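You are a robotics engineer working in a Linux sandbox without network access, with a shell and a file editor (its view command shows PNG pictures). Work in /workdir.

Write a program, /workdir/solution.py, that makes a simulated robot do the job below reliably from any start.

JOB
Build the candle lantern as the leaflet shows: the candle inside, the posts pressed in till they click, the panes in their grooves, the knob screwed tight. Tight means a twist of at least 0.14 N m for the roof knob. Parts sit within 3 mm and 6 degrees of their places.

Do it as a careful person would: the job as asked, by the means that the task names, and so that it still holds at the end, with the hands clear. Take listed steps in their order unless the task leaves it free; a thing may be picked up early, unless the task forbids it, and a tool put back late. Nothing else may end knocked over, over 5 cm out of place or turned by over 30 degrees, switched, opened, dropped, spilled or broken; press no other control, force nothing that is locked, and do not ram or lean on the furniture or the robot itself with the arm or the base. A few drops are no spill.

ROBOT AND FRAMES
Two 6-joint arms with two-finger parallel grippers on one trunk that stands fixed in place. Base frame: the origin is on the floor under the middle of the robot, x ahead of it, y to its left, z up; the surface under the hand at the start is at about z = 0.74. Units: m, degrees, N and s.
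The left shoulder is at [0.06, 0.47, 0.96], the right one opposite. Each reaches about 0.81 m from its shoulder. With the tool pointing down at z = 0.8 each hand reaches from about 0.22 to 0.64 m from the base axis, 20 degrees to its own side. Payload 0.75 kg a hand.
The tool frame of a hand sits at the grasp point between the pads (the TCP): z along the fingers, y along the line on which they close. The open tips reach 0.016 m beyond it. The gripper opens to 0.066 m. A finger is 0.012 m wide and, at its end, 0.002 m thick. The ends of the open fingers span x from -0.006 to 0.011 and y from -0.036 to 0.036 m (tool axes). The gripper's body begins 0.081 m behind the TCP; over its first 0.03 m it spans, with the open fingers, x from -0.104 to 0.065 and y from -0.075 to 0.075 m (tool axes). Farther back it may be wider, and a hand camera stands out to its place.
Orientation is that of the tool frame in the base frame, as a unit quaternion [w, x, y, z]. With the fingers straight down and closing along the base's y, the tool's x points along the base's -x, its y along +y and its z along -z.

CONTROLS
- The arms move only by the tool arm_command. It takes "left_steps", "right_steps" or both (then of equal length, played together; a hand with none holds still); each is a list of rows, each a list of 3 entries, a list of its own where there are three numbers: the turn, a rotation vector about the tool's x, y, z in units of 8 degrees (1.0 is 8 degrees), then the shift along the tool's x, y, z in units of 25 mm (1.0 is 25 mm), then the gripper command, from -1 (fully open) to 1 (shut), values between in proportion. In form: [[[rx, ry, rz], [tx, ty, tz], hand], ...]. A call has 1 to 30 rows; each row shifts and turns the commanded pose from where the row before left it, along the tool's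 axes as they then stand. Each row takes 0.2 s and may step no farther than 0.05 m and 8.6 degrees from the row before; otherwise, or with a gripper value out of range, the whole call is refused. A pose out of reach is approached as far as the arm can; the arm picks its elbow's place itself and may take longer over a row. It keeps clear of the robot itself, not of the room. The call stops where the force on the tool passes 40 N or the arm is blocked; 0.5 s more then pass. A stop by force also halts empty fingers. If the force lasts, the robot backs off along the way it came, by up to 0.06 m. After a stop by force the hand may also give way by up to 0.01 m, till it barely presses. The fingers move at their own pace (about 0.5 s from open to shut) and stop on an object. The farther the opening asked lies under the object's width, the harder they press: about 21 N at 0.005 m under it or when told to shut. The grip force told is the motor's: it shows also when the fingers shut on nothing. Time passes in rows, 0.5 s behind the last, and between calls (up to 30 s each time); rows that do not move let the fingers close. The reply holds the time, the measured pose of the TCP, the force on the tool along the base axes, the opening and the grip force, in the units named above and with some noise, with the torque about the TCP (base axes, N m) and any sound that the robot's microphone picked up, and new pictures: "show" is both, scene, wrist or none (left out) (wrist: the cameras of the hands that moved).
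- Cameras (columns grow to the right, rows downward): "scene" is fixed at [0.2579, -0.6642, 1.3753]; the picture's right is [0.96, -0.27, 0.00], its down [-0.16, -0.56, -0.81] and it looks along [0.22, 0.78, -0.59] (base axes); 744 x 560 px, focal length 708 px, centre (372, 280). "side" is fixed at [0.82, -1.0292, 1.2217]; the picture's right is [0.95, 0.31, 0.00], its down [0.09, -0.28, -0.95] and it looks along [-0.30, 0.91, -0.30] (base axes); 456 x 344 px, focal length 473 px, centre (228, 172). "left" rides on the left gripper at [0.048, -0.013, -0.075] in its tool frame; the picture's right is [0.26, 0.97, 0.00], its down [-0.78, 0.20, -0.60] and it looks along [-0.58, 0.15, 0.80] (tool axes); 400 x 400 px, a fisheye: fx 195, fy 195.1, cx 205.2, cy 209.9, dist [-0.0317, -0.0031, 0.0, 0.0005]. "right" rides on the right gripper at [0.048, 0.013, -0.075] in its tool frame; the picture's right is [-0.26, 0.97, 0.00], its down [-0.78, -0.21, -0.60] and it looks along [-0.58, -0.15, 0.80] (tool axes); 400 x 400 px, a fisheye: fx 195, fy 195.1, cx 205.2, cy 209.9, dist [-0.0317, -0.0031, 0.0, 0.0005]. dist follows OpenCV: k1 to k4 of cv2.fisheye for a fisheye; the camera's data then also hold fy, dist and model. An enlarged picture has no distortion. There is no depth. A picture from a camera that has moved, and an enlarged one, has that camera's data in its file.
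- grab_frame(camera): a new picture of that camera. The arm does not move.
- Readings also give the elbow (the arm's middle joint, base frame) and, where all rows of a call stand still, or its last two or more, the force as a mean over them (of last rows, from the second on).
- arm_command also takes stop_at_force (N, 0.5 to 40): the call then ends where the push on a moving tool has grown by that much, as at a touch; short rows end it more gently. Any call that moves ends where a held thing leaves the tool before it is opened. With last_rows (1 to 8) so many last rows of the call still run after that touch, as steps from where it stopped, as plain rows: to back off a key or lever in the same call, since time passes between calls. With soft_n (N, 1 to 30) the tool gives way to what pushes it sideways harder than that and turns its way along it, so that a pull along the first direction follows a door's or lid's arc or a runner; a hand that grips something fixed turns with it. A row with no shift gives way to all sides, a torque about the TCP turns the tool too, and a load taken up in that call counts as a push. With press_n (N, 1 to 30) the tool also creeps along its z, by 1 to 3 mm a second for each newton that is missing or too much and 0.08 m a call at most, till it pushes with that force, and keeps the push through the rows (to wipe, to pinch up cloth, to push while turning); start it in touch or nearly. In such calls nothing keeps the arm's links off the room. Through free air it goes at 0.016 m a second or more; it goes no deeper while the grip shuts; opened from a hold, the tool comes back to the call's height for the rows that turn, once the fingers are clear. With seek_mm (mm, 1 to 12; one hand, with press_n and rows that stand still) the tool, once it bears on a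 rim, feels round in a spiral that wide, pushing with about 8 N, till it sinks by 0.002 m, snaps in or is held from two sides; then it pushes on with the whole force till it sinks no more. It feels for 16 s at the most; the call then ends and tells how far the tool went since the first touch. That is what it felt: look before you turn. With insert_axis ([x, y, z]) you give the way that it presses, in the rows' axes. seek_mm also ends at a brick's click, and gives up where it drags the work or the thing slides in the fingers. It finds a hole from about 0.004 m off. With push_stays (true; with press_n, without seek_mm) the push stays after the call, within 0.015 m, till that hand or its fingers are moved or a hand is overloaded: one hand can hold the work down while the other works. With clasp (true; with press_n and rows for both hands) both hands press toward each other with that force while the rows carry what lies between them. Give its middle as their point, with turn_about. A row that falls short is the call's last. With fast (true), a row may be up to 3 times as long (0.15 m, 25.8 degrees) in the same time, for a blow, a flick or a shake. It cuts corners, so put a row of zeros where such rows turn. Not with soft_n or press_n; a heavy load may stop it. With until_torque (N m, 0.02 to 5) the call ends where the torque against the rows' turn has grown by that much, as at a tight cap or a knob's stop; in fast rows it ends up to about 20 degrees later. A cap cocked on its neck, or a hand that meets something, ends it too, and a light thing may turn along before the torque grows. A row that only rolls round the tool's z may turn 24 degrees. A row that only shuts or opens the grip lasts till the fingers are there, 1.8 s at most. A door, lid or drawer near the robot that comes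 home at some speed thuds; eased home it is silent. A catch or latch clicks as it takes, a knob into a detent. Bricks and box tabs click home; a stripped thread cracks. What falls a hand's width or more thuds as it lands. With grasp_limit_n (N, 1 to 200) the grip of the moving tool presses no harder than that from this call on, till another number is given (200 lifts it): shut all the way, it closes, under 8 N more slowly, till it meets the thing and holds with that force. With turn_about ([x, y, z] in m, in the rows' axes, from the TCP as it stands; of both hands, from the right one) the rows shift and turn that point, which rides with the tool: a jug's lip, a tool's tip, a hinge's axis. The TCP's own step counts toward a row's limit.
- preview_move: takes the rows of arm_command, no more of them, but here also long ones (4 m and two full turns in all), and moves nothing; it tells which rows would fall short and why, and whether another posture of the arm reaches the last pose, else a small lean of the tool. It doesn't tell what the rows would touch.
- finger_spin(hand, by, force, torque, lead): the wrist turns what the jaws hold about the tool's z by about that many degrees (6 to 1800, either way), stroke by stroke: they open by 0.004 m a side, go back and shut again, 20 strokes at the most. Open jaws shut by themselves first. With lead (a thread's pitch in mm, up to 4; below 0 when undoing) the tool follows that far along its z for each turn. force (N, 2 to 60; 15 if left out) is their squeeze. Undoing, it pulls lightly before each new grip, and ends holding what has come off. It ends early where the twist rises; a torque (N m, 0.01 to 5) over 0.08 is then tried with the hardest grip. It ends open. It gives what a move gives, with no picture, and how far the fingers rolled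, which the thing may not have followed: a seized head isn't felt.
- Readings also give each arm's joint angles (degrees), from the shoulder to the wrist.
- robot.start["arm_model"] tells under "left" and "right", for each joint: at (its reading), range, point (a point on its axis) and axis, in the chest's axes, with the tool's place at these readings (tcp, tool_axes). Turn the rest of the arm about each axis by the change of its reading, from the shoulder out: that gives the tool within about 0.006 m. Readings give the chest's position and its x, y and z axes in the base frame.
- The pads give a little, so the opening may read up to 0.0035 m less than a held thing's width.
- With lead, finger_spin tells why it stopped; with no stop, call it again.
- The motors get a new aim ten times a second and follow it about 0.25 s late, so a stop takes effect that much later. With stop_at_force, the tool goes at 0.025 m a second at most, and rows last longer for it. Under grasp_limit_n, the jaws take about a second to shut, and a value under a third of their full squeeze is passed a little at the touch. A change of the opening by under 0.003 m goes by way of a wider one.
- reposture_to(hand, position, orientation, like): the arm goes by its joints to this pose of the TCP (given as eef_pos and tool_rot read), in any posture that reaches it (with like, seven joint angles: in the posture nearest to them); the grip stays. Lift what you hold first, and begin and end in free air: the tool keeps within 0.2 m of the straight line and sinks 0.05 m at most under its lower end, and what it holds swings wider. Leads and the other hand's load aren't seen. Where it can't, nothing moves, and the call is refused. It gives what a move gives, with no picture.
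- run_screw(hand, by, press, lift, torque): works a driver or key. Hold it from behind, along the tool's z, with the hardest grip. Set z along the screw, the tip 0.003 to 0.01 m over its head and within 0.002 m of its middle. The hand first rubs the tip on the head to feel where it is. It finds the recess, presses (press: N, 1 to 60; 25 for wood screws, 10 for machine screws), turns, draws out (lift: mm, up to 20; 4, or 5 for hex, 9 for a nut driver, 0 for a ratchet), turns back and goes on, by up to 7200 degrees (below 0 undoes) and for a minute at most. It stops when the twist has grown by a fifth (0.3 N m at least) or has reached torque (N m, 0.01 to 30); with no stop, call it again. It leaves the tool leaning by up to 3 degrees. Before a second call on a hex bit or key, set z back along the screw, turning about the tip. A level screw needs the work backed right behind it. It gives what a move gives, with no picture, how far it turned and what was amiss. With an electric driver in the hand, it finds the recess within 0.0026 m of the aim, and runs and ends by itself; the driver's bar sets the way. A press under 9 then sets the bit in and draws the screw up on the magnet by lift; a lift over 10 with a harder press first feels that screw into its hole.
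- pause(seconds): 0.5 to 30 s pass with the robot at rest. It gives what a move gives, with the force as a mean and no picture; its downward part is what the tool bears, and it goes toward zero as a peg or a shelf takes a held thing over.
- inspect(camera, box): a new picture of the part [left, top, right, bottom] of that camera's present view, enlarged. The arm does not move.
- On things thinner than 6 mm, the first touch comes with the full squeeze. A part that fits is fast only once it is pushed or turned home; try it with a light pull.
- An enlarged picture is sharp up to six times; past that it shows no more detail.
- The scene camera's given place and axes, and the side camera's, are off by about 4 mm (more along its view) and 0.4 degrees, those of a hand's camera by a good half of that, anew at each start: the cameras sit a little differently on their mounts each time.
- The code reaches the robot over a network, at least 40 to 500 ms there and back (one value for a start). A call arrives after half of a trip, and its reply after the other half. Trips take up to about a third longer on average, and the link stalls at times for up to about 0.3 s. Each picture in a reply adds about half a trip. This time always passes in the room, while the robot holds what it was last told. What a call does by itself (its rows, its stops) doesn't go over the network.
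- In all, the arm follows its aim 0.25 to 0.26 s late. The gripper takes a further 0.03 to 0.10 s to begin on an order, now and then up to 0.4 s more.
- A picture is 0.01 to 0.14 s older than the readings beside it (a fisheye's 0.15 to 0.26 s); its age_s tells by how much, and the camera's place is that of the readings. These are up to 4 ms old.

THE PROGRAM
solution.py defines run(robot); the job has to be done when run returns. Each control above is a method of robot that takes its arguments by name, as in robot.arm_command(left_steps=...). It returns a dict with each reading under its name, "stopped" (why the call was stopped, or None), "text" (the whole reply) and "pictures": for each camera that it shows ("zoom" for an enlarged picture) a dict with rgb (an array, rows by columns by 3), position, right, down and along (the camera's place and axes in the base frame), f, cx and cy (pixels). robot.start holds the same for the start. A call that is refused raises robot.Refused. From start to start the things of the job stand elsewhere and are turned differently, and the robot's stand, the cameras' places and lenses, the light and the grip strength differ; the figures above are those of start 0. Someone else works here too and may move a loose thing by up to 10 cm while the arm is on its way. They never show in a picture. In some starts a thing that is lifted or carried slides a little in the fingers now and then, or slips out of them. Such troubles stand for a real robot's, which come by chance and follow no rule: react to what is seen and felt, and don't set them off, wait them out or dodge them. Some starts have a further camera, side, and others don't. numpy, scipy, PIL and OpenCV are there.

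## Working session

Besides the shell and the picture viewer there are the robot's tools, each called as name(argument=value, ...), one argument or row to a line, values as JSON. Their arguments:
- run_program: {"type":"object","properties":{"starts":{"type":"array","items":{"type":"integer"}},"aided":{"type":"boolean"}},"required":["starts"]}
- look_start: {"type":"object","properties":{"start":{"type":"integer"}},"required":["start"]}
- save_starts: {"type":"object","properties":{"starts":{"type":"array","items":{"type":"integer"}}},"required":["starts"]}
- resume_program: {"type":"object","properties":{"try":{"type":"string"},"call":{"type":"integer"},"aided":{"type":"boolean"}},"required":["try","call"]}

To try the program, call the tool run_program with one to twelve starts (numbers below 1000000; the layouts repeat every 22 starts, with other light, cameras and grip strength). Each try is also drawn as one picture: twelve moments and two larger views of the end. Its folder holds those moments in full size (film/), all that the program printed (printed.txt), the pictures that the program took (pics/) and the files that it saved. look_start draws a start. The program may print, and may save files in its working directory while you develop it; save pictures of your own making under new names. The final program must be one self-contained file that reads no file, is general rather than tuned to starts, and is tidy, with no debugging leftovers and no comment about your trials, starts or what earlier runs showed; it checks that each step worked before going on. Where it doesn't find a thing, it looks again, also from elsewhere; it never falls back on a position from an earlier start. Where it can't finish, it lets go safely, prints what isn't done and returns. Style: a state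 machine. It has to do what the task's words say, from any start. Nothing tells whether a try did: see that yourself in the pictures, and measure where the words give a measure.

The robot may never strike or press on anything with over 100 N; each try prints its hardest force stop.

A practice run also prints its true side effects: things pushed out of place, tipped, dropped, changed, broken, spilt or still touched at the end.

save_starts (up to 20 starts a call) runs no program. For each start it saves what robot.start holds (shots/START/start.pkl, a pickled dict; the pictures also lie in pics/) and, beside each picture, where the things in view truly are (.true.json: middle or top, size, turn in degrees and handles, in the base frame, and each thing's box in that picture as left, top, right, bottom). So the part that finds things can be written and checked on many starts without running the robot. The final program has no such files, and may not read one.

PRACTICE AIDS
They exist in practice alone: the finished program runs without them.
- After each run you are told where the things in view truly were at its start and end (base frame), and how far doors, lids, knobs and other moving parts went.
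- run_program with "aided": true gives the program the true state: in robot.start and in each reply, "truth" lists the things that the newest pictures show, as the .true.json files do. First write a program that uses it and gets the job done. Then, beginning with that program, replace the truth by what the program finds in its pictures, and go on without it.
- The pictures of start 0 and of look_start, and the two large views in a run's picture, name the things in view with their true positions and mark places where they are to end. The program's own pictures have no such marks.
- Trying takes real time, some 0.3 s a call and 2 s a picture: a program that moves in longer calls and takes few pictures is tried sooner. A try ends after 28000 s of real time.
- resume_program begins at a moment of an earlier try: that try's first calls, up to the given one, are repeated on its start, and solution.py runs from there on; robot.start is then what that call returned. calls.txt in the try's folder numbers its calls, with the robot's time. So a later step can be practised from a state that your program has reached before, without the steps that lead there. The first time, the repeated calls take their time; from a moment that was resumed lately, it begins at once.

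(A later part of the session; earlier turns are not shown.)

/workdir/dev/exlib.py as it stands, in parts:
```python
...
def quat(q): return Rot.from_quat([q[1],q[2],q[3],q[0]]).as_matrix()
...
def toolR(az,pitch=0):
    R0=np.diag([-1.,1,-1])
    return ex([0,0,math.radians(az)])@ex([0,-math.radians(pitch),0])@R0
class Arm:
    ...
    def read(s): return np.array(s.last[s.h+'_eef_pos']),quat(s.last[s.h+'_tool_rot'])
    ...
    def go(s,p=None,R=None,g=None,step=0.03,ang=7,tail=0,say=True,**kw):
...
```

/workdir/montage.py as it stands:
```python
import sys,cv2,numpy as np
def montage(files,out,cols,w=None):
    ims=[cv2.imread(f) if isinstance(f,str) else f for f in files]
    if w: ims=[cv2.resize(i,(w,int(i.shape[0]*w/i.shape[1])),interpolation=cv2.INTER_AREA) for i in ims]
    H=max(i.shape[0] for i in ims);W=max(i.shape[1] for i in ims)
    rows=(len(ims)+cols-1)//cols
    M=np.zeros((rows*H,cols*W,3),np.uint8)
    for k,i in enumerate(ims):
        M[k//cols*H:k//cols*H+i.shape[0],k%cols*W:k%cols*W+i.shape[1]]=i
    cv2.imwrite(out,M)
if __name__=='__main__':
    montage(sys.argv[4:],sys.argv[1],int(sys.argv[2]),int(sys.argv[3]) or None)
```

```bash
cd /workdir; d=$(ls -d runs/* | tail -1); echo $d; cat $d/printed.txt; ls $d/pics
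```

```text
runs/003_start0
l t 0.8 cmd [0.4317 0.4145 0.9789] err [ 0.1 -0.1  0. ] [-0.    0.   -0.11] F [-0.5, -0.6, 0.9] w 0.0659 0.0 q [8.5, 5.5, 0.0, 98.9, 0.1, 76.5, 8.5] None
l t 1.7 cmd [0.4317 0.4145 0.9789] err [ 0.1 -0.2  0. ] [-0.    0.   -0.11] F [-0.7, -0.4, 0.8] w 0.0659 0.1 q [8.5, 5.5, 0.0, 98.9, 0.1, 76.5, 8.5] None
l t 2.5 cmd [0.4317 0.4145 0.9789] err [ 0.1 -0.2  0. ] [0. 0. 0.] F [0.0, 1.0, 0.1] w 0.0659 0.2 q [8.5, 5.5, 0.0, 98.9, 0.1, 76.5, 8.5] None
t: 2.5
left_eef_pos: [0.4318, 0.4143, 0.9789]
left_tool_rot: [-0.007, -0.001, 1.0, 0.0]
left_contact_force: [0.0, 1.0, 0.1]
left_mean force: [0.35, 0.2, 0.39]
left_torque: [0.08, -0.01, -0.01]
left_gripper_width: 0.0659
left_gripper_force: 0.2
left_joint angles: [8.5, 5.5, 0.0, 98.9, 0.1, 76.5, 8.5]
left_elbow: [0.1494, 0.4563, 1.2524]
right_eef_pos: [0.2858, -0.0341, 1.0388]
right_tool_rot: [-0.005, -0.003, 1.0, -0.008]
right_contact_force: [-4.6, -6.9, -4.1]
right_mean force: [-3.98, -7.24, -4.09]
right_torque: [0.13, -0.16, -0.04]
right_gripper_width: 0.0663
right_gripper_force: 0.0
right_joint angles: [62.6, 29.2, 0.0, 52.1, 0.1, 99.9, 62.3]
right_elbow: [0.153, -0.2941, 1.1932]
left joints allow a turn about the tool's z of: [180.0, -160.0]
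chest position: [0.0, -0.0001, 0.9601]
chest axes: [[1.0, 0.0, 0.0], [0.0, 1.0, 0.0], [0.0, 0.0, 1.0]]
r t 5.4 cmd [ 0.33 -0.35  1.  ] err [-1.7 -0.5 -0.9] [ 0.42  0.5  -0.13] F [6.8, 2.8, 1.5] w 0.0663 0.0 q [23.6, -10.8, 0.0, 113.7, 0.6, 77.4, 13.4] None
l t 8.2 cmd [0.4  0.1  0.97] err [-0.1  2.5 -2.5] [ 0.63 -0.31  0.32] F [-6.5, 7.1, -1.6] w 0.0659 0.0 q [47.7, 22.8, 0.0, 76.7, -1.3, 70.8, 3.3] None
l t 9.7 cmd [0.42 0.03 0.9 ] err [ 0.4  5.6 -2.3] [ 0.86 -0.04 -0.08] F [-6.5, 8.8, -0.5] w 0.0659 0.1 q [51.1, 36.2, 0.0, 68.5, -2.4, 61.2, 6.8] None
l t 10.7 cmd [0.42 0.03 0.9 ] err [ 1.   4.7 -2.1] [ 0.78 -0.25 -0.07] F [-5.7, 6.6, 1.0] w 0.0659 0.0 q [51.1, 36.2, 0.0, 68.4, -2.4, 61.0, 6.8] None
l t 11.5 cmd [0.42 0.03 0.9 ] err [ 1.1  4.6 -2.1] [ 0.78 -0.25 -0.07] F [-4.7, 6.8, 2.2] w 0.0659 0.0 q [51.1, 36.3, 0.0, 68.3, -2.4, 61.0, 6.8] None
{'position': array([0.3664, 0.0718, 0.9584]), 'right': array([ 0.5098,  0.8587, -0.0529]), 'down': array([ 0.5632, -0.2866,  0.7751]), 'along': array([ 0.6503, -0.4249, -0.6297]), 'f': 93.2, 'cx': 199.8, 'cy': 199.8, 'age_s': 0.241} (400, 400, 3)
{'position': array([0.3665, 0.0718, 0.9584]), 'right': array([ 0.5098,  0.8587, -0.0529]), 'down': array([ 0.5631, -0.2866,  0.7751]), 'along': array([ 0.6503, -0.4249, -0.6296]), 'f': 208.2, 'cx': 215.2, 'cy': 371.8, 'age_s': 0.236} (400, 400, 3)
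{'position': array([0.3665, 0.0718, 0.9584]), 'right': array([ 0.5099,  0.8587, -0.0529]), 'down': array([ 0.5631, -0.2865,  0.7752]), 'along': array([ 0.6504, -0.425 , -0.6296]), 'f': 588.1, 'cx': 220.7, 'cy': 490.9, 'age_s': 0.212} (400, 400, 3)
l t 13.1 cmd [0.421 0.03  0.9  ] err [ 0.7  3.9 -1.9] [ 0.66 -0.2   0.02] F [-6.7, 7.9, 0.2] w 0.0659 0.1 q [51.1, 36.4, 0.0, 68.1, -2.4, 61.0, 6.8] None
l t 13.9 cmd [0.422 0.03  0.9  ] err [ 0.6  3.  -1.5] [ 0.57 -0.41  0.03] F [-7.5, 10.2, -1.3] w 0.0659 0.0 q [51.1, 36.5, 0.0, 67.7, -2.5, 61.1, 6.8] None
l t 14.8 cmd [0.423 0.03  0.9  ] err [ 0.2  2.3 -2.1] [ 0.62 -0.3   0.02] F [-6.8, 9.9, -0.2] w 0.0659 0.1 q [51.1, 36.8, 0.0, 67.4, -2.5, 61.1, 6.8] None
l t 15.6 cmd [0.424 0.03  0.9  ] err [-0.5  2.  -2. ] [ 0.57 -0.41  0.03] F [-7.3, 9.9, -0.7] w 0.0659 0.1 q [51.1, 36.9, 0.0, 67.3, -2.5, 61.2, 6.8] None
l t 16.5 cmd [0.425 0.03  0.9  ] err [-0.5  0.9 -1.9] [ 0.57 -0.41  0.03] F [-7.6, 9.5, -1.3] w 0.0659 0.1 q [51.1, 37.1, 0.0, 66.8, -2.5, 61.4, 6.8] None
l t 17.3 cmd [0.426 0.03  0.9  ] err [-1.1  0.3 -1.7] [ 0.58 -0.43 -0.12] F [-7.7, 9.8, -0.3] w 0.0659 0.0 q [51.1, 37.3, 0.0, 66.5, -2.5, 61.5, 6.7] None
l t 18.2 cmd [0.425 0.03  0.9  ] err [ 0.   0.2 -1.6] [ 0.58 -0.43 -0.12] F [-2.7, 4.2, 0.5] w 0.0659 0.0 q [51.0, 37.3, 0.0, 66.4, -2.5, 61.6, 6.7] None
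l t 19.0 cmd [0.424 0.03  0.9  ] err [ 1.   0.2 -1.7] [ 0.58 -0.43 -0.12] F [0.8, -1.3, 1.3] w 0.0659 0.1 q [51.0, 37.3, 0.0, 66.4, -2.5, 61.6, 6.7] None
l t 19.9 cmd [0.423 0.03  0.9  ] err [ 1.8  0.8 -3.1] [ 0.67 -0.21 -0.09] F [3.3, -4.1, 2.3] w 0.0659 0.1 q [51.0, 37.3, 0.0, 66.6, -2.5, 61.6, 6.7] None
l t 20.7 cmd [0.422 0.03  0.9  ] err [ 2.2  1.4 -4.3] [ 0.78 -0.25 -0.07] F [4.2, -4.7, 1.9] w 0.0659 0.1 q [51.1, 37.3, 0.0, 66.8, -2.5, 61.5, 6.7] None
l t 21.6 cmd [0.421 0.03  0.9  ] err [ 2.6  2.4 -6. ] [ 0.86 -0.04 -0.08] F [5.0, -5.6, 1.7] w 0.0659 0.0 q [51.1, 37.3, 0.0, 67.1, -2.5, 61.4, 6.8] None
l t 22.4 cmd [0.42 0.03 0.9 ] err [ 2.5  3.4 -8. ] [ 1.06  0.13 -0.08] F [6.1, -7.3, 0.9] w 0.0659 0.1 q [51.1, 37.3, 0.0, 67.5, -2.5, 61.3, 6.9] None
l t 23.3 cmd [0.42  0.031 0.9  ] err [ 2.3  2.5 -8.4] [ 1.06  0.13 -0.08] F [6.7, -6.9, 1.1] w 0.0659 0.1 q [51.1, 37.3, 0.0, 67.6, -2.5, 61.2, 6.9] None
l t 24.1 cmd [0.42  0.032 0.9  ] err [  1.1   3.  -11.8] [ 1.36  0.26 -0.02] F [7.6, -9.8, -0.4] w 0.0659 0.0 q [51.1, 37.3, 0.0, 68.2, -2.5, 60.9, 6.9] None
l t 25.0 cmd [0.42  0.033 0.9  ] err [  1.    2.1 -11.8] [ 1.36  0.26 -0.02] F [8.2, -10.4, -0.4] w 0.0659 0.1 q [51.1, 37.3, 0.0, 68.2, -2.5, 60.9, 6.9] None
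l t 25.8 cmd [0.42  0.034 0.9  ] err [ -0.4   2.6 -14.8] [ 1.64  0.64 -0.03] F [8.6, -11.9, -1.1] w 0.0659 0.1 q [51.1, 37.3, 0.0, 68.8, -2.5, 60.7, 6.9] None
l t 26.7 cmd [0.42  0.035 0.9  ] err [ -0.5   1.7 -14.7] [ 1.64  0.64 -0.03] F [9.3, -11.9, -1.2] w 0.0659 0.0 q [51.1, 37.3, 0.0, 68.8, -2.5, 60.7, 6.9] None
l t 27.5 cmd [0.42  0.036 0.9  ] err [ -0.8   1.3 -15.4] [ 1.65  0.63 -0.14] F [10.3, -11.5, -0.9] w 0.0659 0.1 q [51.1, 37.2, 0.0, 69.1, -2.5, 60.6, 6.8] None
l t 28.4 cmd [0.42  0.035 0.9  ] err [ -0.8   2.3 -15.2] [ 1.65  0.63 -0.14] F [5.8, -8.1, -1.3] w 0.0659 0.1 q [51.1, 37.2, 0.0, 69.1, -2.5, 60.6, 6.8] None
l t 29.2 cmd [0.42  0.034 0.9  ] err [ -0.7   3.3 -15. ] [ 1.65  0.63 -0.14] F [-0.6, 0.7, -3.4] w 0.0659 0.2 q [51.1, 37.2, 0.0, 69.1, -2.5, 60.6, 6.8] None
l t 30.1 cmd [0.42  0.033 0.9  ] err [  0.3   3.  -13. ] [ 1.4   0.37 -0.03] F [-1.4, 1.8, -4.2] w 0.0659 0.1 q [51.1, 37.1, 0.0, 68.7, -2.5, 60.6, 6.8] None
l t 30.9 cmd [0.42  0.032 0.9  ] err [  0.4   3.9 -12.6] [ 1.4   0.37 -0.03] F [-1.1, 2.7, -4.4] w 0.0659 0.0 q [51.1, 37.1, 0.0, 68.7, -2.5, 60.7, 6.8] None
l t 31.8 cmd [0.42  0.031 0.9  ] err [  1.1   4.  -10. ] [ 1.31  0.16 -0.02] F [-2.2, 3.9, -3.4] w 0.0659 0.0 q [51.1, 37.1, 0.0, 68.3, -2.5, 60.9, 6.9] None
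l t 32.7 cmd [0.42 0.03 0.9 ] err [ 1.2  4.8 -9.6] [ 1.31  0.16 -0.02] F [-2.7, 3.5, -2.0] w 0.0659 0.1 q [51.1, 37.1, 0.0, 68.2, -2.5, 60.9, 6.9] None
l t 33.5 cmd [0.42  0.03  0.901] err [ 2.   3.9 -8.5] [1.   0.03 0.03] F [-3.7, 6.1, -2.9] w 0.0659 0.0 q [51.1, 37.1, 0.0, 67.8, -2.5, 61.2, 6.9] None
l t 34.4 cmd [0.42  0.03  0.902] err [ 1.8  4.1 -9.4] [ 1.17  0.1  -0.02] F [-3.7, 3.8, -3.0] w 0.0659 0.2 q [51.1, 37.1, 0.0, 67.8, -2.5, 61.3, 6.9] None
l t 35.2 cmd [0.42  0.03  0.903] err [ 1.7  3.9 -9.3] [ 1.17  0.1  -0.02] F [-2.7, 5.0, -2.5] w 0.0659 0.1 q [51.1, 37.1, 0.0, 67.6, -2.5, 61.5, 6.9] None
l t 36.1 cmd [0.42  0.03  0.904] err [  1.5   4.1 -10.2] [ 1.21  0.2  -0.03] F [-2.3, 3.3, -3.5] w 0.0659 0.0 q [51.1, 37.1, 0.0, 67.5, -2.5, 61.6, 6.9] None
l t 36.9 cmd [0.42  0.03  0.905] err [  1.3   4.3 -11. ] [ 1.36  0.26 -0.02] F [-2.3, 2.4, -3.8] w 0.0659 0.1 q [51.1, 37.1, 0.0, 67.5, -2.5, 61.8, 6.9] None
l t 37.8 cmd [0.42  0.03  0.906] err [  1.    4.4 -11.6] [ 1.4   0.37 -0.03] F [-1.9, 2.1, -3.1] w 0.0659 0.1 q [51.1, 37.1, 0.0, 67.5, -2.5, 61.9, 6.9] None
l t 38.6 cmd [0.42  0.03  0.905] err [  1.    4.3 -10.4] [ 1.4   0.37 -0.03] F [3.6, -2.3, -1.1] w 0.0659 0.0 q [51.1, 37.1, 0.0, 67.4, -2.5, 61.9, 6.9] None
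l t 39.5 cmd [0.42  0.03  0.904] err [ 1.   4.2 -9.3] [ 1.36  0.26 -0.02] F [3.2, -4.4, -1.0] w 0.0659 0.0 q [51.1, 37.0, 0.0, 67.4, -2.5, 61.9, 6.9] None
l t 40.3 cmd [0.42  0.03  0.903] err [ 1.4  3.9 -8.3] [ 1.31  0.16 -0.02] F [3.2, -4.1, 0.1] w 0.0659 0.0 q [51.1, 37.0, 0.0, 67.5, -2.5, 61.7, 6.9] None
l t 41.2 cmd [0.42  0.03  0.902] err [ 1.4  3.8 -7.2] [ 1.31  0.16 -0.02] F [1.8, -1.9, 0.4] w 0.0659 0.0 q [51.1, 37.0, 0.0, 67.5, -2.5, 61.7, 6.9] None
l t 42.0 cmd [0.42  0.03  0.901] err [ 1.6  3.5 -6.1] [ 1.12 -0.02 -0.06] F [1.3, -2.0, 0.0] w 0.0659 0.0 q [51.1, 37.0, 0.0, 67.5, -2.5, 61.6, 6.9] None
l t 42.9 cmd [0.42 0.03 0.9 ] err [ 1.8  3.4 -5.8] [ 1.01  0.02 -0.08] F [5.5, -6.4, 0.5] w 0.0659 0.1 q [51.1, 37.0, 0.0, 67.6, -2.5, 61.3, 6.9] None
l t 44.1 cmd [0.42 0.03 0.86] err [  0.8   4.1 -15.3] [1.71 0.74 0.09] F [7.9, -9.4, -4.1] w 0.0659 0.1 q [51.8, 33.7, 0.0, 87.7, -7.6, 30.9, 12.2] None
l t 45.9 cmd [0.42 0.03 0.9 ] err [-1.1  2.2 -1.5] [ 0.58 -0.43 -0.12] F [-7.6, 9.3, -1.4] w 0.0659 0.1 q [51.5, 36.1, 0.0, 68.5, -2.7, 60.7, 7.3] None
left hand would fall short: row 1 (row 1: the arm is stretched; short by 0.129 m and 0.0 degrees; no clear posture reaches the last pose from here)
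000_left.json
000_left.png
000_right.json
000_right.png
000_scene.json
000_scene.png
000_side.json
000_side.png
007_left.json
007_left.png
007_scene.json
007_scene.png
010_zoom.json
010_zoom.png
011_zoom.json
011_zoom.png
012_zoom.json
012_zoom.png
055_left.json
055_left.png
055_scene.json
055_scene.png
056_zoom.json
056_zoom.png
057_left.json
057_left.png
```

```bash
cd /workdir; p=runs/003_start0/pics; python3 montage.py tmp/a.png 3 0 $p/007_left.png $p/010_zoom.png $p/011_zoom.png $p/012_zoom.png $p/055_left.png $p/056_zoom.png; cat $p/007_left.json
```

```text
{"position": [0.3657, 0.0726, 0.9588], "right": [0.5095, 0.8588, -0.052], "down": [0.5654, -0.2887, 0.7726], "along": [0.6486, -0.4231, -0.6327], "f": 195.0, "cx": 205.2, "cy": 209.9, "fy": 195.1, "dist": [-0.0317, -0.0031, 0.0, 0.0005], "model": "fisheye", "age_s": 0.24}
```

View /workdir/tmp/a.png

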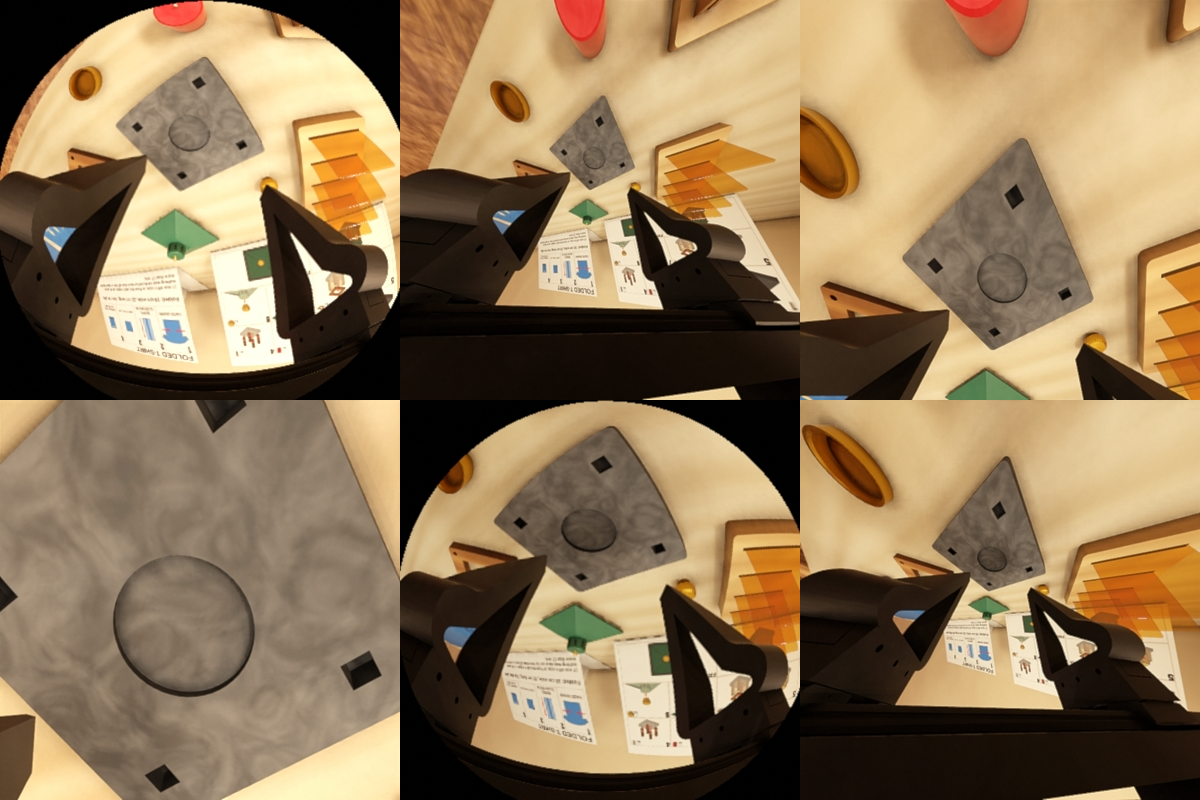

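View /workdir/runs/003_start0/pics/055_scene.png

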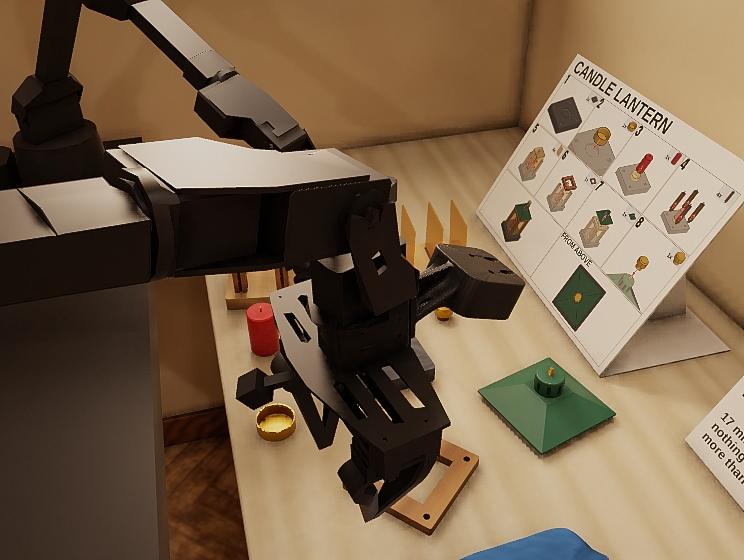

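```bash
cd /workdir; cat >> dev/exlib.py <<'E'
def Rz(a): c,s=math.cos(a),math.sin(a); return np.array([[c,-s,0],[s,c,0],[0,0,1.]])
def Ry(a): c,s=math.cos(a),math.sin(a); return np.array([[c,0,s],[0,1.,0],[-s,0,c]])
def Rx(a): c,s=math.cos(a),math.sin(a); return np.array([[1.,0,0],[0,c,-s],[0,s,c]])
L1,L2,L3=0.30594,0.3,0.1998
TOOL=np.array([[0,0,1.],[0,1,0],[-1,0,0]])
def SH(h): return np.array([0.06,0.47 if h=='left' else -0.47,0.96])
def fk(h,q):
    A=Rz(q[0])@Ry(q[1]);p=SH(h)+L1*A[:,0];A=A@Ry(q[2]);p=p+L2*A[:,0]
    A=A@Rx(q[3])@Ry(q[4])@Rx(q[5]);return p+L3*A[:,0],A@TOOL
def ik(h,p,R):
    w=p-L3*R[:,2]-SH(h);d=np.linalg.norm(w)
    c=(d*d-L1*L1-L2*L2)/(2*L1*L2)
    if abs(c)>1: return None
    q3=math.acos(c);q1=math.atan2(w[1],w[0])
    q2=-math.atan2(w[2],math.hypot(w[0],w[1]))-math.atan2(L2*math.sin(q3),L1+L2*c)
    M=(Rz(q1)@Ry(q2+q3)).T@R@TOOL.T
    return np.array([q1,q2,q3,math.atan2(M[1,0],-M[2,0]),math.acos(M[0,0]),math.atan2(M[0,1],M[0,2])])
E
cat > dev/e2.py <<'E'
def run(robot):
    L=Arm(robot,'left');Rr=Arm(robot,'right');log=[]
    Rr.go([0.25,-0.62,1.05],toolR(-30),say=False)
    L.go([0.40,0.12,0.99],toolR(-45,25),say=False)
    def goq(A,q,tag,**kw):
        p,R=fk(A.h,q);A.go(p,R,say=False,**kw);pm,Rm=A.read()
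        log.append((A.h,tag,A.last['t'],q.copy(),ik(A.h,pm,Rm),A.last[A.h+'_joint angles'],A.last[A.h+'_contact_force'],A.last[A.h+'_torque']))
    q0=ik('left',L.p,L.R)
    for j in range(6):
        for d in list(np.arange(1,7)*0.4)+list(np.arange(5,-7,-1)*0.4)+[-2.4,-2.4,0]:
            q=q0.copy();q[j]+=math.radians(d);goq(L,q,j)
    pickle.dump(log,open('log.pkl','wb'))
    L.go([0.45,0.115,0.90],toolR(-45,25),g=1)
    L.go([0.45,0.105,0.775],toolR(-45,25),g=1,show='both')
    for i in range(5):
        L.go(L.p+[-0.002,-0.012,0],step=0.006)
    L.go(L.p+[0,0.01,0.1],show='both')
    Rr.go([0.40,-0.15,0.98],toolR(40,25),say=False)
    Rr.go([0.55,-0.06,0.90],toolR(40,30),g=1)
    Rr.go([0.535,-0.075,0.775],toolR(40,30),g=1,show='both')
E
cat dev/exlib.py dev/e2.py | head -n -3 > solution.py; python3 - <<'E'
exec(open('dev/exlib.py').read())
d=pickle.load(open('shots/0/start.pkl','rb'))
for h in ('left','right'):
    q=ik(h,np.array(d[h+'_eef_pos']),quat(d[h+'_tool_rot']));print(np.degrees(q),d[h+'_joint angles'],fk(h,q))
E
```

```text
[ -8.4294 -73.2941  87.6428  -0.1218  76.4447  -8.5146] [8.5, 5.5, 0.0, 98.9, 0.1, 76.5, 8.5] (array([0.4317, 0.4145, 0.9789]), array([[-0.9999, -0.002 , -0.014 ],
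       [-0.002 ,  1.    , -0.    ],
       [ 0.014 ,  0.    , -0.9999]]))
[ 62.6028 -49.5284  40.7023  -0.0182  99.8509  62.2561] [62.6, 29.2, 0.0, 52.1, 0.1, 99.8, 62.3] (array([ 0.2862, -0.0337,  1.039 ]), array([[-1.    , -0.0061, -0.008 ],
       [-0.0059,  0.9999, -0.016 ],
       [ 0.008 , -0.016 , -0.9998]]))
```

run_program(
  starts=[0],
)

```text
start 0: the program ran to its end; ended at 127 s after 136 calls; force stops 0; side effects: none; picture: runs/004_start0/film.png
truly, at the start (base frame, m): lantern base middle [0.436, 0.013, 0.752], turned -84.0 degrees; candle socket middle [0.302, -0.066, 0.748], turned 42.0 degrees; red pillar candle middle [0.311, 0.079, 0.771], turned 78.0 degrees; amber glass pane middle [0.499, 0.182, 0.796], turned -95.0 degrees; amber glass pane middle [0.542, 0.178, 0.796], turned -95.0 degrees; amber glass pane middle [0.582, 0.175, 0.796], turned -95.0 degrees; amber glass pane middle [0.619, 0.171, 0.796], turned -95.0 degrees; top frame middle [0.432, -0.177, 0.746], turned 41.0 degrees; lantern roof middle [0.618, -0.125, 0.772], turned -75.0 degrees; lantern post middle [0.307, 0.251, 0.809], turned -101.0 degrees; lantern post middle [0.296, 0.192, 0.809], turned -101.0 degrees; lantern post middle [0.366, 0.24, 0.809], turned -101.0 degrees; lantern post middle [0.355, 0.181, 0.809], turned -101.0 degrees; roof knob middle [0.561, 0.072, 0.751], turned -149.0 degrees; post rack middle [0.331, 0.216, 0.75], turned -101.0 degrees; pane rack middle [0.56, 0.177, 0.752], turned -95.0 degrees
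truly, at the end (base frame, m): lantern base middle [0.438, 0.003, 0.752], turned -89.0 degrees; candle socket middle [0.302, -0.066, 0.748], turned 42.0 degrees; red pillar candle middle [0.311, 0.079, 0.771], turned 78.0 degrees; amber glass pane middle [0.502, 0.181, 0.796], turned -95.0 degrees; amber glass pane middle [0.542, 0.178, 0.796], turned -95.0 degrees; amber glass pane middle [0.582, 0.175, 0.796], turned -95.0 degrees; amber glass pane middle [0.619, 0.171, 0.796], turned -95.0 degrees; top frame middle [0.432, -0.177, 0.746], turned 41.0 degrees; lantern roof middle [0.618, -0.125, 0.772], turned -75.0 degrees; lantern post middle [0.307, 0.251, 0.809], turned -101.0 degrees; lantern post middle [0.296, 0.192, 0.809], turned -101.0 degrees; lantern post middle [0.366, 0.24, 0.809], turned -101.0 degrees; lantern post middle [0.355, 0.181, 0.809], turned -101.0 degrees; roof knob middle [0.561, 0.072, 0.751], turned -149.0 degrees; pane rack middle [0.56, 0.177, 0.752], turned -95.0 degrees; post rack middle [0.331, 0.216, 0.75], turned -101.0 degrees
l t 116.8 cmd [0.45  0.115 0.9  ] err [-2.4  2.7 -2.6] [ 1.09  0.18 -0.07] F [-6.5, 4.6, 1.0] w 0.0001 16.8 q [42.0, 23.2, 0.0, 92.9, 1.1, 39.8, -4.0] None
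l t 118.5 cmd [0.45  0.105 0.775] err [4.3 2.1 4.1] [ 0.59 -0.37  0.  ] F [0.4, -0.4, 2.5] w 0.0001 16.7 q [42.5, 37.5, 0.0, 94.7, 1.1, 23.0, -3.6] None
l t 119.9 cmd [0.448 0.093 0.775] err [7.3 7.7 4.7] [ 0.43 -0.91  0.28] F [-4.2, 7.7, 6.5] w 0.0001 16.4 q [43.1, 38.0, 0.0, 93.7, -0.4, 23.0, -1.6] None
l t 121.2 cmd [0.446 0.081 0.775] err [ 0.   4.5 -0.6] [ 0.65 -0.3  -0.15] F [-6.2, 7.1, 2.5] w 0.0001 17.0 q [45.1, 39.4, 0.0, 92.0, -1.5, 24.0, 0.9] None
l t 122.4 cmd [0.444 0.069 0.775] err [ 2.3 10.5 -1.2] [ 1.16 -0.09  0.2 ] F [-10.9, 11.9, 7.3] w 0.0001 16.7 q [45.7, 40.2, 0.0, 90.2, -2.6, 25.5, 2.7] None
l t 123.7 cmd [0.442 0.057 0.775] err [ 9.7 17.2 -0.9] [ 1.35 -0.07  1.16] F [-11.5, 16.1, 9.2] w 0.0001 16.3 q [45.9, 41.3, 0.0, 87.8, -3.9, 26.9, 4.9] None
l t 124.9 cmd [0.44  0.045 0.775] err [15.6 22.7 -0.5] [ 1.3  -0.14  1.76] F [-9.7, 18.4, 10.3] w 0.0001 16.5 q [46.3, 42.4, 0.0, 85.6, -4.8, 27.9, 6.5] None
l t 126.4 cmd [0.44  0.055 0.875] err [ -3.1   4.4 -19.2] [ 2.1   0.75 -0.17] F [0.6, -1.3, -6.1] w 0.0001 16.3 q [48.2, 33.1, 0.0, 84.5, -3.1, 39.6, 4.7] None
```

```bash
cd /workdir; d=$(ls -d runs/* | tail -1); echo $d; ls $d; python3 - <<E
import pickle,numpy as np
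np.set_printoptions(precision=2,suppress=True,linewidth=200)
log=pickle.load(open('$d/log.pkl','rb'))
q0=log[20][3]
for j in range(6):
    r=[l for l in log if l[1]==j]
    print(j,'cmd',np.degrees([l[3][j]-q0[j] for l in r]))
    print(j,'err',np.degrees([l[4][j]-l[3][j] for l in r]))
E
```

```text
runs/004_start0
calls.txt
film
film.png
log.pkl
pics
printed.txt
solution.py
0 cmd [ 0.4  0.8  1.2  1.6  2.   2.4  2.   1.6  1.2  0.8  0.4  0.  -0.4 -0.8 -1.2 -1.6 -2.  -2.4 -2.4 -2.4  0. ]
0 err [-0.48 -0.23 -0.36 -0.39 -0.41 -0.43 -0.08 -0.22 -0.3  -0.23 -0.18  0.04 -0.14 -0.21 -0.21 -0.11 -0.29 -0.03 -0.04 -0.08 -0.05]
1 cmd [ 0.4  0.8  1.2  1.6  2.   2.4  2.   1.6  1.2  0.8  0.4  0.  -0.4 -0.8 -1.2 -1.6 -2.  -2.4 -2.4 -2.4  0. ]
1 err [-0.36 -0.61 -0.2  -0.1  -0.38 -0.33  0.02  0.46  0.83  1.21  1.13  0.97  1.33  1.02  0.78  0.92  1.    0.88  0.84  0.81 -0.84]
2 cmd [ 0.4  0.8  1.2  1.6  2.   2.4  2.   1.6  1.2  0.8  0.4  0.  -0.4 -0.8 -1.2 -1.6 -2.  -2.4 -2.4 -2.4  0. ]
2 err [0.29 0.   0.04 0.06 0.49 0.26 0.69 0.53 1.03 0.83 0.53 0.89 0.85 1.   0.8  0.9  0.97 0.8  0.75 0.7  0.09]
3 cmd [ 0.4  0.8  1.2  1.6  2.   2.4  2.   1.6  1.2  0.8  0.4  0.  -0.4 -0.8 -1.2 -1.6 -2.  -2.4 -2.4 -2.4  0. ]
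3 err [0.57 0.48 0.65 0.46 0.51 0.68 1.11 0.85 1.11 0.88 1.29 0.91 0.69 0.9  1.31 1.2  0.82 0.85 0.63 0.63 0.47]
4 cmd [ 0.4  0.8  1.2  1.6  2.   2.4  2.   1.6  1.2  0.8  0.4  0.  -0.4 -0.8 -1.2 -1.6 -2.  -2.4 -2.4 -2.4  0. ]
4 err [-0.41 -0.16 -0.42 -0.66 -0.52 -0.59 -0.03  0.14  0.16  0.3   0.19  0.23  0.29  0.25  0.23  0.36  0.61  0.33  0.36  0.38 -0.25]
5 cmd [ 0.4  0.8  1.2  1.6  2.   2.4  2.   1.6  1.2  0.8  0.4  0.  -0.4 -0.8 -1.2 -1.6 -2.  -2.4 -2.4 -2.4  0. ]
5 err [-0.36 -0.28 -0.03  0.03 -0.34 -0.11 -0.59 -0.17 -0.24  0.35  0.09  0.14  0.26  0.26  0.05 -0.03 -0.12  0.01 -0.   -0.   -0.39]
```

```bash
cd /workdir; d=runs/004_start0; python3 - <<E
import pickle,numpy as np
np.set_printoptions(precision=2,suppress=True,linewidth=200)
log=pickle.load(open('$d/log.pkl','rb'))
q0=log[20][3]
for l in log[:63]:
    print(l[1],np.degrees(l[3]-q0)[l[1]].round(1),np.degrees(l[4]-q0),l[5],l[6])
E
python3 -c "import matplotlib; print(matplotlib.__version__)"; pip list 2>/dev/null | head -40; which gcc g++
```

```text
0 0.4 [-0.08 -0.16  0.19  1.02  0.59 -0.28] [46.1, 10.2, 0.0, 93.9, -1.6, 51.5, 1.6] [-4.0, 3.3, 0.3]
0 0.8 [ 0.57 -0.17  0.21  0.51  0.48  0.23] [45.5, 10.2, 0.0, 93.9, -1.1, 51.5, 1.1] [-4.5, 4.2, -0.3]
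0 1.2 [ 0.84 -0.16  0.2   0.61  0.54  0.04] [45.2, 10.2, 0.0, 93.9, -1.2, 51.5, 1.2] [-3.8, 4.5, -1.3]
0 1.6 [ 1.21 -0.15  0.13  0.8   0.67 -0.15] [44.8, 10.2, 0.0, 93.9, -1.3, 51.5, 1.2] [-5.0, 4.2, -1.1]
0 2.0 [ 1.59 -0.05 -0.02  0.73  0.62 -0.01] [44.4, 10.3, 0.0, 93.8, -1.3, 51.5, 1.3] [-6.4, 5.4, -1.8]
0 2.4 [ 1.97 -0.07  0.01  0.98  0.6  -0.26] [44.0, 10.3, 0.0, 93.8, -1.4, 51.5, 1.4] [-2.9, 3.2, 1.6]
0 2.0 [ 1.92 -0.06 -0.02  1.1   0.59 -0.69] [44.1, 10.3, 0.0, 93.7, -1.6, 51.5, 1.9] [-2.4, 3.5, -1.4]
0 1.6 [ 1.38 -0.01 -0.07  1.25  0.62 -0.82] [44.6, 10.4, 0.0, 93.7, -1.7, 51.5, 2.0] [-2.7, 2.4, 0.9]
0 1.2 [ 0.9   0.01 -0.11  1.22  0.71 -0.91] [45.1, 10.4, 0.0, 93.7, -1.7, 51.5, 2.0] [-1.1, 1.0, 1.5]
0 0.8 [ 0.57  0.   -0.09  1.13  0.65 -0.69] [45.4, 10.4, 0.0, 93.7, -1.7, 51.5, 2.0] [0.2, 1.2, 1.8]
0 0.4 [ 0.22  0.02 -0.06  1.11  0.56 -0.76] [45.8, 10.4, 0.0, 93.7, -1.8, 51.5, 2.0] [-1.0, 0.6, 1.2]
0 0.0 [ 0.04  0.05 -0.01  0.78  0.23 -0.43] [46.0, 10.4, 0.0, 93.8, -1.5, 51.0, 1.8] [2.8, -2.2, 2.4]
0 -0.4 [-0.54  0.04  0.19  1.04 -0.05 -0.72] [46.5, 10.4, 0.0, 93.9, -1.6, 50.9, 1.9] [1.5, -0.9, 2.6]
0 -0.8 [-1.01  0.03  0.16  1.17  0.01 -0.77] [47.0, 10.4, 0.0, 93.9, -1.6, 50.9, 1.9] [1.7, -1.6, 1.2]
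0 -1.2 [-1.41  0.07  0.14  1.08  0.02 -0.71] [47.4, 10.4, 0.0, 93.9, -1.7, 50.9, 2.0] [2.1, -1.1, 3.0]
0 -1.6 [-1.71  0.06  0.24  1.15 -0.05 -0.68] [47.8, 10.5, 0.0, 94.0, -1.8, 50.9, 2.1] [3.0, -2.3, 1.7]
0 -2.0 [-2.29  0.1   0.22  1.36 -0.05 -0.98] [48.3, 10.5, 0.0, 94.0, -1.9, 50.9, 2.2] [4.5, -3.8, 2.2]
0 -2.4 [-2.43  0.06  0.39  0.95 -0.08 -0.57] [48.4, 10.5, 0.0, 94.1, -1.5, 50.9, 1.8] [2.8, -2.9, 2.2]
0 -2.4 [-2.44  0.12  0.37  0.89 -0.02 -0.55] [48.4, 10.5, 0.0, 94.2, -1.5, 50.8, 1.8] [3.3, -3.1, 2.0]
0 -2.4 [-2.48  0.1   0.4   0.91 -0.03 -0.6 ] [48.5, 10.5, 0.0, 94.2, -1.5, 50.7, 1.8] [3.4, -2.6, 1.3]
0 0.0 [-0.05  0.05  0.5   0.88  0.03 -0.21] [46.1, 10.4, 0.0, 94.3, -1.5, 50.8, 1.5] [-2.8, 2.7, -1.2]
1 0.4 [-0.05  0.04  0.56  0.83  0.08 -0.18] [46.1, 10.4, 0.0, 94.3, -1.4, 51.0, 1.5] [-6.1, 5.2, -1.8]
1 0.8 [-0.06  0.19  0.61  0.89 -0.22 -0.23] [46.1, 10.6, 0.0, 94.3, -1.4, 50.8, 1.5] [-1.6, 1.8, 1.6]
1 1.2 [-0.06  1.    0.57  0.89  0.02 -0.47] [46.1, 11.4, 0.0, 94.3, -1.5, 51.0, 1.6] [-4.0, 6.0, -1.9]
1 1.6 [-0.08  1.5   0.5   0.99 -0.   -0.54] [46.1, 11.9, 0.0, 94.3, -1.5, 50.9, 1.7] [-5.5, 6.0, -1.2]
1 2.0 [-0.06  1.62  0.55  0.93 -0.08 -0.49] [46.1, 12.1, 0.0, 94.2, -1.5, 50.9, 1.7] [-3.0, 4.1, 1.7]
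1 2.4 [-0.03  2.07  0.37  0.86  0.04 -0.37] [46.1, 12.4, 0.0, 94.2, -1.5, 50.8, 1.7] [-1.7, 2.7, 1.2]
1 2.0 [-0.1   2.02  0.47  1.05  0.03 -0.63] [46.1, 12.4, 0.0, 94.2, -1.5, 51.0, 1.7] [-4.4, 5.3, -2.0]
1 1.6 [-0.06  2.06  0.32  0.94  0.24 -0.44] [46.1, 12.4, 0.0, 94.1, -1.5, 51.1, 1.7] [1.5, -1.9, -0.6]
1 1.2 [-0.07  2.03  0.33  0.92  0.38 -0.58] [46.1, 12.4, 0.0, 94.1, -1.5, 51.2, 1.8] [2.5, -1.6, -2.7]
1 0.8 [-0.21  2.01  0.35  0.84  0.21 -0.38] [46.2, 12.4, 0.0, 94.1, -1.3, 51.1, 1.4] [4.1, -4.0, -2.3]
1 0.4 [-0.14  1.53  0.34  0.68  0.28 -0.08] [46.2, 11.9, 0.0, 94.1, -1.2, 51.1, 1.3] [4.0, -3.6, -3.5]
1 0.0 [-0.14  0.97  0.34  0.72  0.22 -0.16] [46.2, 11.4, 0.0, 94.1, -1.2, 51.1, 1.3] [6.2, -6.1, -0.9]
1 -0.4 [-0.17  0.93  0.28  0.73  0.32 -0.19] [46.2, 11.3, 0.0, 94.1, -1.2, 51.1, 1.3] [2.6, -2.5, -5.3]
1 -0.8 [-0.14  0.22  0.29  0.65  0.23 -0.07] [46.2, 10.6, 0.0, 94.1, -1.3, 51.1, 1.3] [5.6, -5.7, -1.4]
1 -1.2 [-0.18 -0.42  0.4   0.83 -0.07 -0.25] [46.2, 10.0, 0.0, 94.1, -1.3, 50.9, 1.3] [7.2, -7.8, 0.8]
1 -1.6 [-0.17 -0.68  0.35  0.74  0.07 -0.16] [46.2, 9.7, 0.0, 94.1, -1.3, 50.9, 1.3] [5.4, -5.2, -2.5]
1 -2.0 [-0.23 -1.    0.41  1.07  0.06 -0.37] [46.2, 9.4, 0.0, 94.1, -1.5, 51.0, 1.5] [4.2, -3.5, -3.8]
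1 -2.4 [-0.21 -1.52  0.46  0.86  0.06 -0.31] [46.2, 8.9, 0.0, 94.1, -1.3, 51.0, 1.5] [4.7, -6.3, -2.6]
1 -2.4 [-0.22 -1.56  0.4   1.08  0.1  -0.52] [46.2, 8.8, 0.0, 94.1, -1.5, 51.0, 1.6] [7.7, -6.9, 0.4]
1 -2.4 [-0.22 -1.59  0.42  1.08  0.11 -0.52] [46.2, 8.8, 0.0, 94.2, -1.5, 51.0, 1.6] [6.4, -6.3, 0.5]
1 0.0 [-0.2  -0.84  0.49  1.07 -0.06 -0.6 ] [46.2, 9.5, 0.0, 94.2, -1.6, 50.9, 1.8] [0.5, 0.3, 2.5]
2 0.4 [-0.22 -0.56  0.69  1.13 -0.02 -0.7 ] [46.2, 9.9, 0.0, 94.4, -1.6, 50.9, 1.8] [-1.3, 2.3, 1.2]
2 0.8 [-0.21 -0.45  0.8   1.11  0.02 -0.58] [46.2, 9.9, 0.0, 94.6, -1.6, 50.9, 1.8] [1.0, 0.3, 1.7]
2 1.2 [-0.19 -0.45  1.24  1.04  0.05 -0.68] [46.2, 10.0, 0.0, 95.0, -1.6, 50.9, 1.8] [0.9, -0.8, 2.1]
2 1.6 [-0.16 -0.42  1.66  0.91  0.09 -0.53] [46.2, 10.0, 0.0, 95.4, -1.6, 50.9, 1.9] [1.3, -0.8, 1.6]
2 2.0 [-0.23 -0.39  2.49  1.06 -0.35 -0.73] [46.2, 10.0, 0.0, 96.2, -1.6, 50.6, 1.9] [1.4, -0.8, 3.0]
2 2.4 [-0.15 -0.4   2.66  0.89 -0.05 -0.46] [46.2, 10.0, 0.0, 96.4, -1.6, 50.9, 1.9] [-0.8, 0.7, 1.1]
2 2.0 [-0.25 -0.41  2.69  1.24  0.04 -0.88] [46.2, 10.0, 0.0, 96.4, -1.6, 51.0, 2.0] [-1.4, 1.1, 0.0]
2 1.6 [-0.23 -0.31  2.13  1.14  0.35 -0.8 ] [46.2, 10.0, 0.0, 96.0, -1.7, 51.2, 2.0] [-5.9, 6.0, -1.6]
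2 1.2 [-0.24 -0.41  2.23  0.83 -0.03 -0.47] [46.2, 10.0, 0.0, 95.9, -1.4, 51.0, 1.7] [-4.2, 4.1, -0.5]
2 0.8 [-0.25 -0.4   1.63  0.89 -0.05 -0.61] [46.2, 10.0, 0.0, 95.3, -1.4, 51.0, 1.7] [-4.5, 4.7, -0.8]
2 0.4 [-0.2  -0.25  0.93  0.86  0.22 -0.6 ] [46.2, 10.1, 0.0, 94.6, -1.4, 51.3, 1.7] [-6.0, 5.6, -1.8]
2 0.0 [-0.2  -0.27  0.89  0.8   0.01 -0.42] [46.2, 10.1, 0.0, 94.6, -1.4, 51.0, 1.7] [-3.2, 2.2, 0.6]
2 -0.4 [-0.19 -0.27  0.45  0.83  0.09 -0.42] [46.2, 10.1, 0.0, 94.2, -1.4, 51.0, 1.7] [-4.7, 5.0, -1.9]
2 -0.8 [-0.21 -0.28  0.2   0.92 -0.01 -0.59] [46.2, 10.1, 0.0, 93.9, -1.4, 50.9, 1.7] [-4.8, 4.3, -1.5]
2 -1.2 [-0.22 -0.24 -0.4   0.9   0.03 -0.65] [46.2, 10.2, 0.0, 93.4, -1.4, 50.9, 1.7] [-3.9, 5.1, -1.9]
2 -1.6 [-0.24 -0.21 -0.7   1.02  0.08 -0.68] [46.2, 10.2, 0.0, 93.1, -1.4, 50.9, 1.7] [-3.4, 3.5, -0.8]
2 -2.0 [-0.23 -0.25 -1.03  0.97 -0.09 -0.59] [46.2, 10.2, 0.0, 92.6, -1.4, 50.9, 1.7] [-4.9, 5.7, -1.5]
2 -2.4 [-0.18 -0.13 -1.6   0.85 -0.03 -0.48] [46.2, 10.2, 0.0, 92.2, -1.4, 50.9, 1.7] [-4.5, 3.5, 0.1]
2 -2.4 [-0.18 -0.11 -1.65  0.85 -0.   -0.48] [46.2, 10.2, 0.0, 92.2, -1.4, 50.8, 1.7] [-3.2, 3.8, 0.0]
2 -2.4 [-0.18 -0.09 -1.7   0.84  0.02 -0.48] [46.2, 10.2, 0.0, 92.1, -1.4, 50.8, 1.7] [-3.6, 2.8, 0.1]
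2 0.0 [-0.19 -0.14  0.09  0.96 -0.15 -0.55] [46.2, 10.3, 0.0, 93.8, -1.5, 50.8, 1.7] [0.2, 0.2, 3.6]Traceback (most recent call last):
  File "<string>", line 1, in <module>
    import matplotlib; print(matplotlib.__version__)
    ^^^^^^^^^^^^^^^^^
ModuleNotFoundError: No module named 'matplotlib'
which: no gcc in (/usr/local/sbin:/usr/local/bin:/usr/sbin:/usr/bin:/sbin:/bin)
which: no g++ in (/usr/local/sbin:/usr/local/bin:/usr/sbin:/usr/bin:/sbin:/bin)
```

```bash
cd /workdir; cat > dev/meas.py <<'E'
import json,cv2,numpy as np
from scipy.optimize import least_squares
exec(open('/workdir/dev/exlib.py').read())
def load(p):
    d=json.load(open(p+'.json'));d['rgb']=cv2.imread(p+'.png')[:,:,::-1].copy();return d
def ray(d,u,v):
    return np.array(d['right'])*(u-d['cx'])/d['f']+np.array(d['down'])*(v-d['cy'])/d['f']+np.array(d['along'])
def hit(d,u,v,z):
    r=ray(d,u,v);c=np.array(d['position']);return c+r*(z-c[2])/r[2]
E
python3 - <<'E'
exec(open('dev/meas.py').read())
P='runs/002_start0/pics/'
def loc(d,pts,z,c,yaw):
    return np.array([Rz(-np.radians(yaw))@(hit(d,u,v,z)-np.r_[c,z]) for u,v in pts])[:,:2]*1000
d=load(P+'007_zoom')
H=[(137,183),(172,176),(184,200),(149,208),(426,108),(459,101),(473,124),(440,131),(548,298),(584,290),(600,316),(564,325),(241,385),(278,375),(292,402),(255,412)]
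c=np.mean([hit(d,u,v,.764) for u,v in H],0);print(c)
print(loc(d,H,.764,c[:2],6).round(1).tolist());print(loc(d,[(276,250),(449,248),(362,192),(362,306)],.764,c[:2],6).round(1).tolist())
d=load(P+'011_zoom')
H=[(314,67),(597,203),(431,442),(135,283)]
c=np.mean([hit(d,u,v,.752) for u,v in H],0);print(c)
print(loc(d,H+[(328,110),(541,213),(416,388),(194,273),(416,442),(446,442)],.752,c[:2],41).round(1).tolist())
d=load(P+'009_zoom')
H=[(152,306),(163,305),(197,440),(209,439),(266,293),(319,426),(330,424),(379,281),(438,411),(450,410),(491,268),(556,397),(567,396)]
c=np.mean([hit(d,u,v,.764) for u,v in H],0);print(c)
print(loc(d,H,.764,c[:2],-5).round(1).tolist())
E
cat > dev/e3.py <<'E'
def run(robot):
    L=Arm(robot,'left');Rr=Arm(robot,'right')
    def zoom(cam,p,size):
        d=robot.grab_frame(camera=cam)['pictures'][cam] if cam in('left','right') else robot.start['pictures'][cam]
        v=np.array([d['right'],d['down'],d['along']])@(np.array(p)-d['position'])
        if 'dist' in d:
            th=math.atan2(math.hypot(v[0],v[1]),v[2]);u=v[:2]/math.hypot(v[0],v[1])*th*(1-0.0317*th*th)*d['f']
        else: u=v[:2]/v[2]*d['f']
        u=u+[d['cx'],d['cy']]
        a=size*d['rgb'].shape[1]/d['rgb'].shape[0]
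        robot.inspect(camera=cam,box=[int(u[0]-a),int(u[1]-size),int(u[0]+a),int(u[1]+size)])
    Rr.go([0.25,-0.72,1.0],toolR(-50),say=False)
    for p in ([.355,.181,.86],[.355,.181,.765],[.302,-.066,.748],[.311,.079,.771],[.561,.072,.751],[.618,-.125,.785]):
        zoom('scene',p,40)
    for p in ([.355,.181,.83],[.302,-.066,.748],[.311,.079,.771],[.561,.072,.751],[.618,-.125,.77]):
        zoom('side',p,28)
    L.go([0.366,0.24,0.93],toolR(-11,20),g=0)
    L.go([0.366,0.24,0.90],toolR(-11,20),g=0);zoom('left',[.366,.24,.86],50)
    L.go([0.40,0.33,0.95],toolR(-11,20),g=0)
    Rr.go([0.35,-0.3,1.0],toolR(30,20),say=False)
    Rr.go([0.55,-0.16,0.86],toolR(35,50),say=False)
    Rr.go([0.575,-0.155,0.80],toolR(35,60));zoom('right',[.618,-.125,.77],80)
    Rr.go([0.55,-0.16,0.86],toolR(35,50),say=False)
    Rr.go([0.32,-0.06,0.88],toolR(50,15),say=False)
    Rr.go([0.32,-0.06,0.80],toolR(50,15));zoom('right',[.302,-.066,.75],60)
E
cat dev/exlib.py dev/e3.py > solution.py
```

```text
[0.4421 0.0037 0.764 ]
[[-49.5, 49.8], [-39.2, 49.0], [-39.5, 37.8], [-49.8, 38.2], [39.9, 50.5], [50.2, 49.9], [49.8, 38.6], [39.7, 39.2], [39.4, -38.0], [49.9, -38.7], [49.5, -49.8], [39.0, -49.4], [-50.0, -38.8], [-39.6, -38.9], [-39.7, -49.8], [-50.1, -49.7]]
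[[-22.7, 8.2], [22.3, -9.0], [8.6, 22.3], [-8.9, -22.1]]
[ 0.4385 -0.1876  0.752 ]
[[44.6, 44.3], [44.8, -44.5], [-44.7, -44.2], [-44.7, 44.4], [33.2, 32.8], [33.6, -33.5], [-32.9, -33.2], [-33.6, 33.3], [-46.7, -41.1], [-42.6, -47.3]]
[0.5626 0.1611 0.764 ]
[[-57.5, 48.7], [-53.7, 48.6], [-58.0, -31.2], [-54.1, -31.4], [-17.0, 49.2], [-17.1, -31.1], [-13.3, -30.7], [23.6, 49.2], [23.4, -30.3], [27.5, -30.5], [64.4, 49.8], [64.0, -30.0], [67.8, -30.1]]
```

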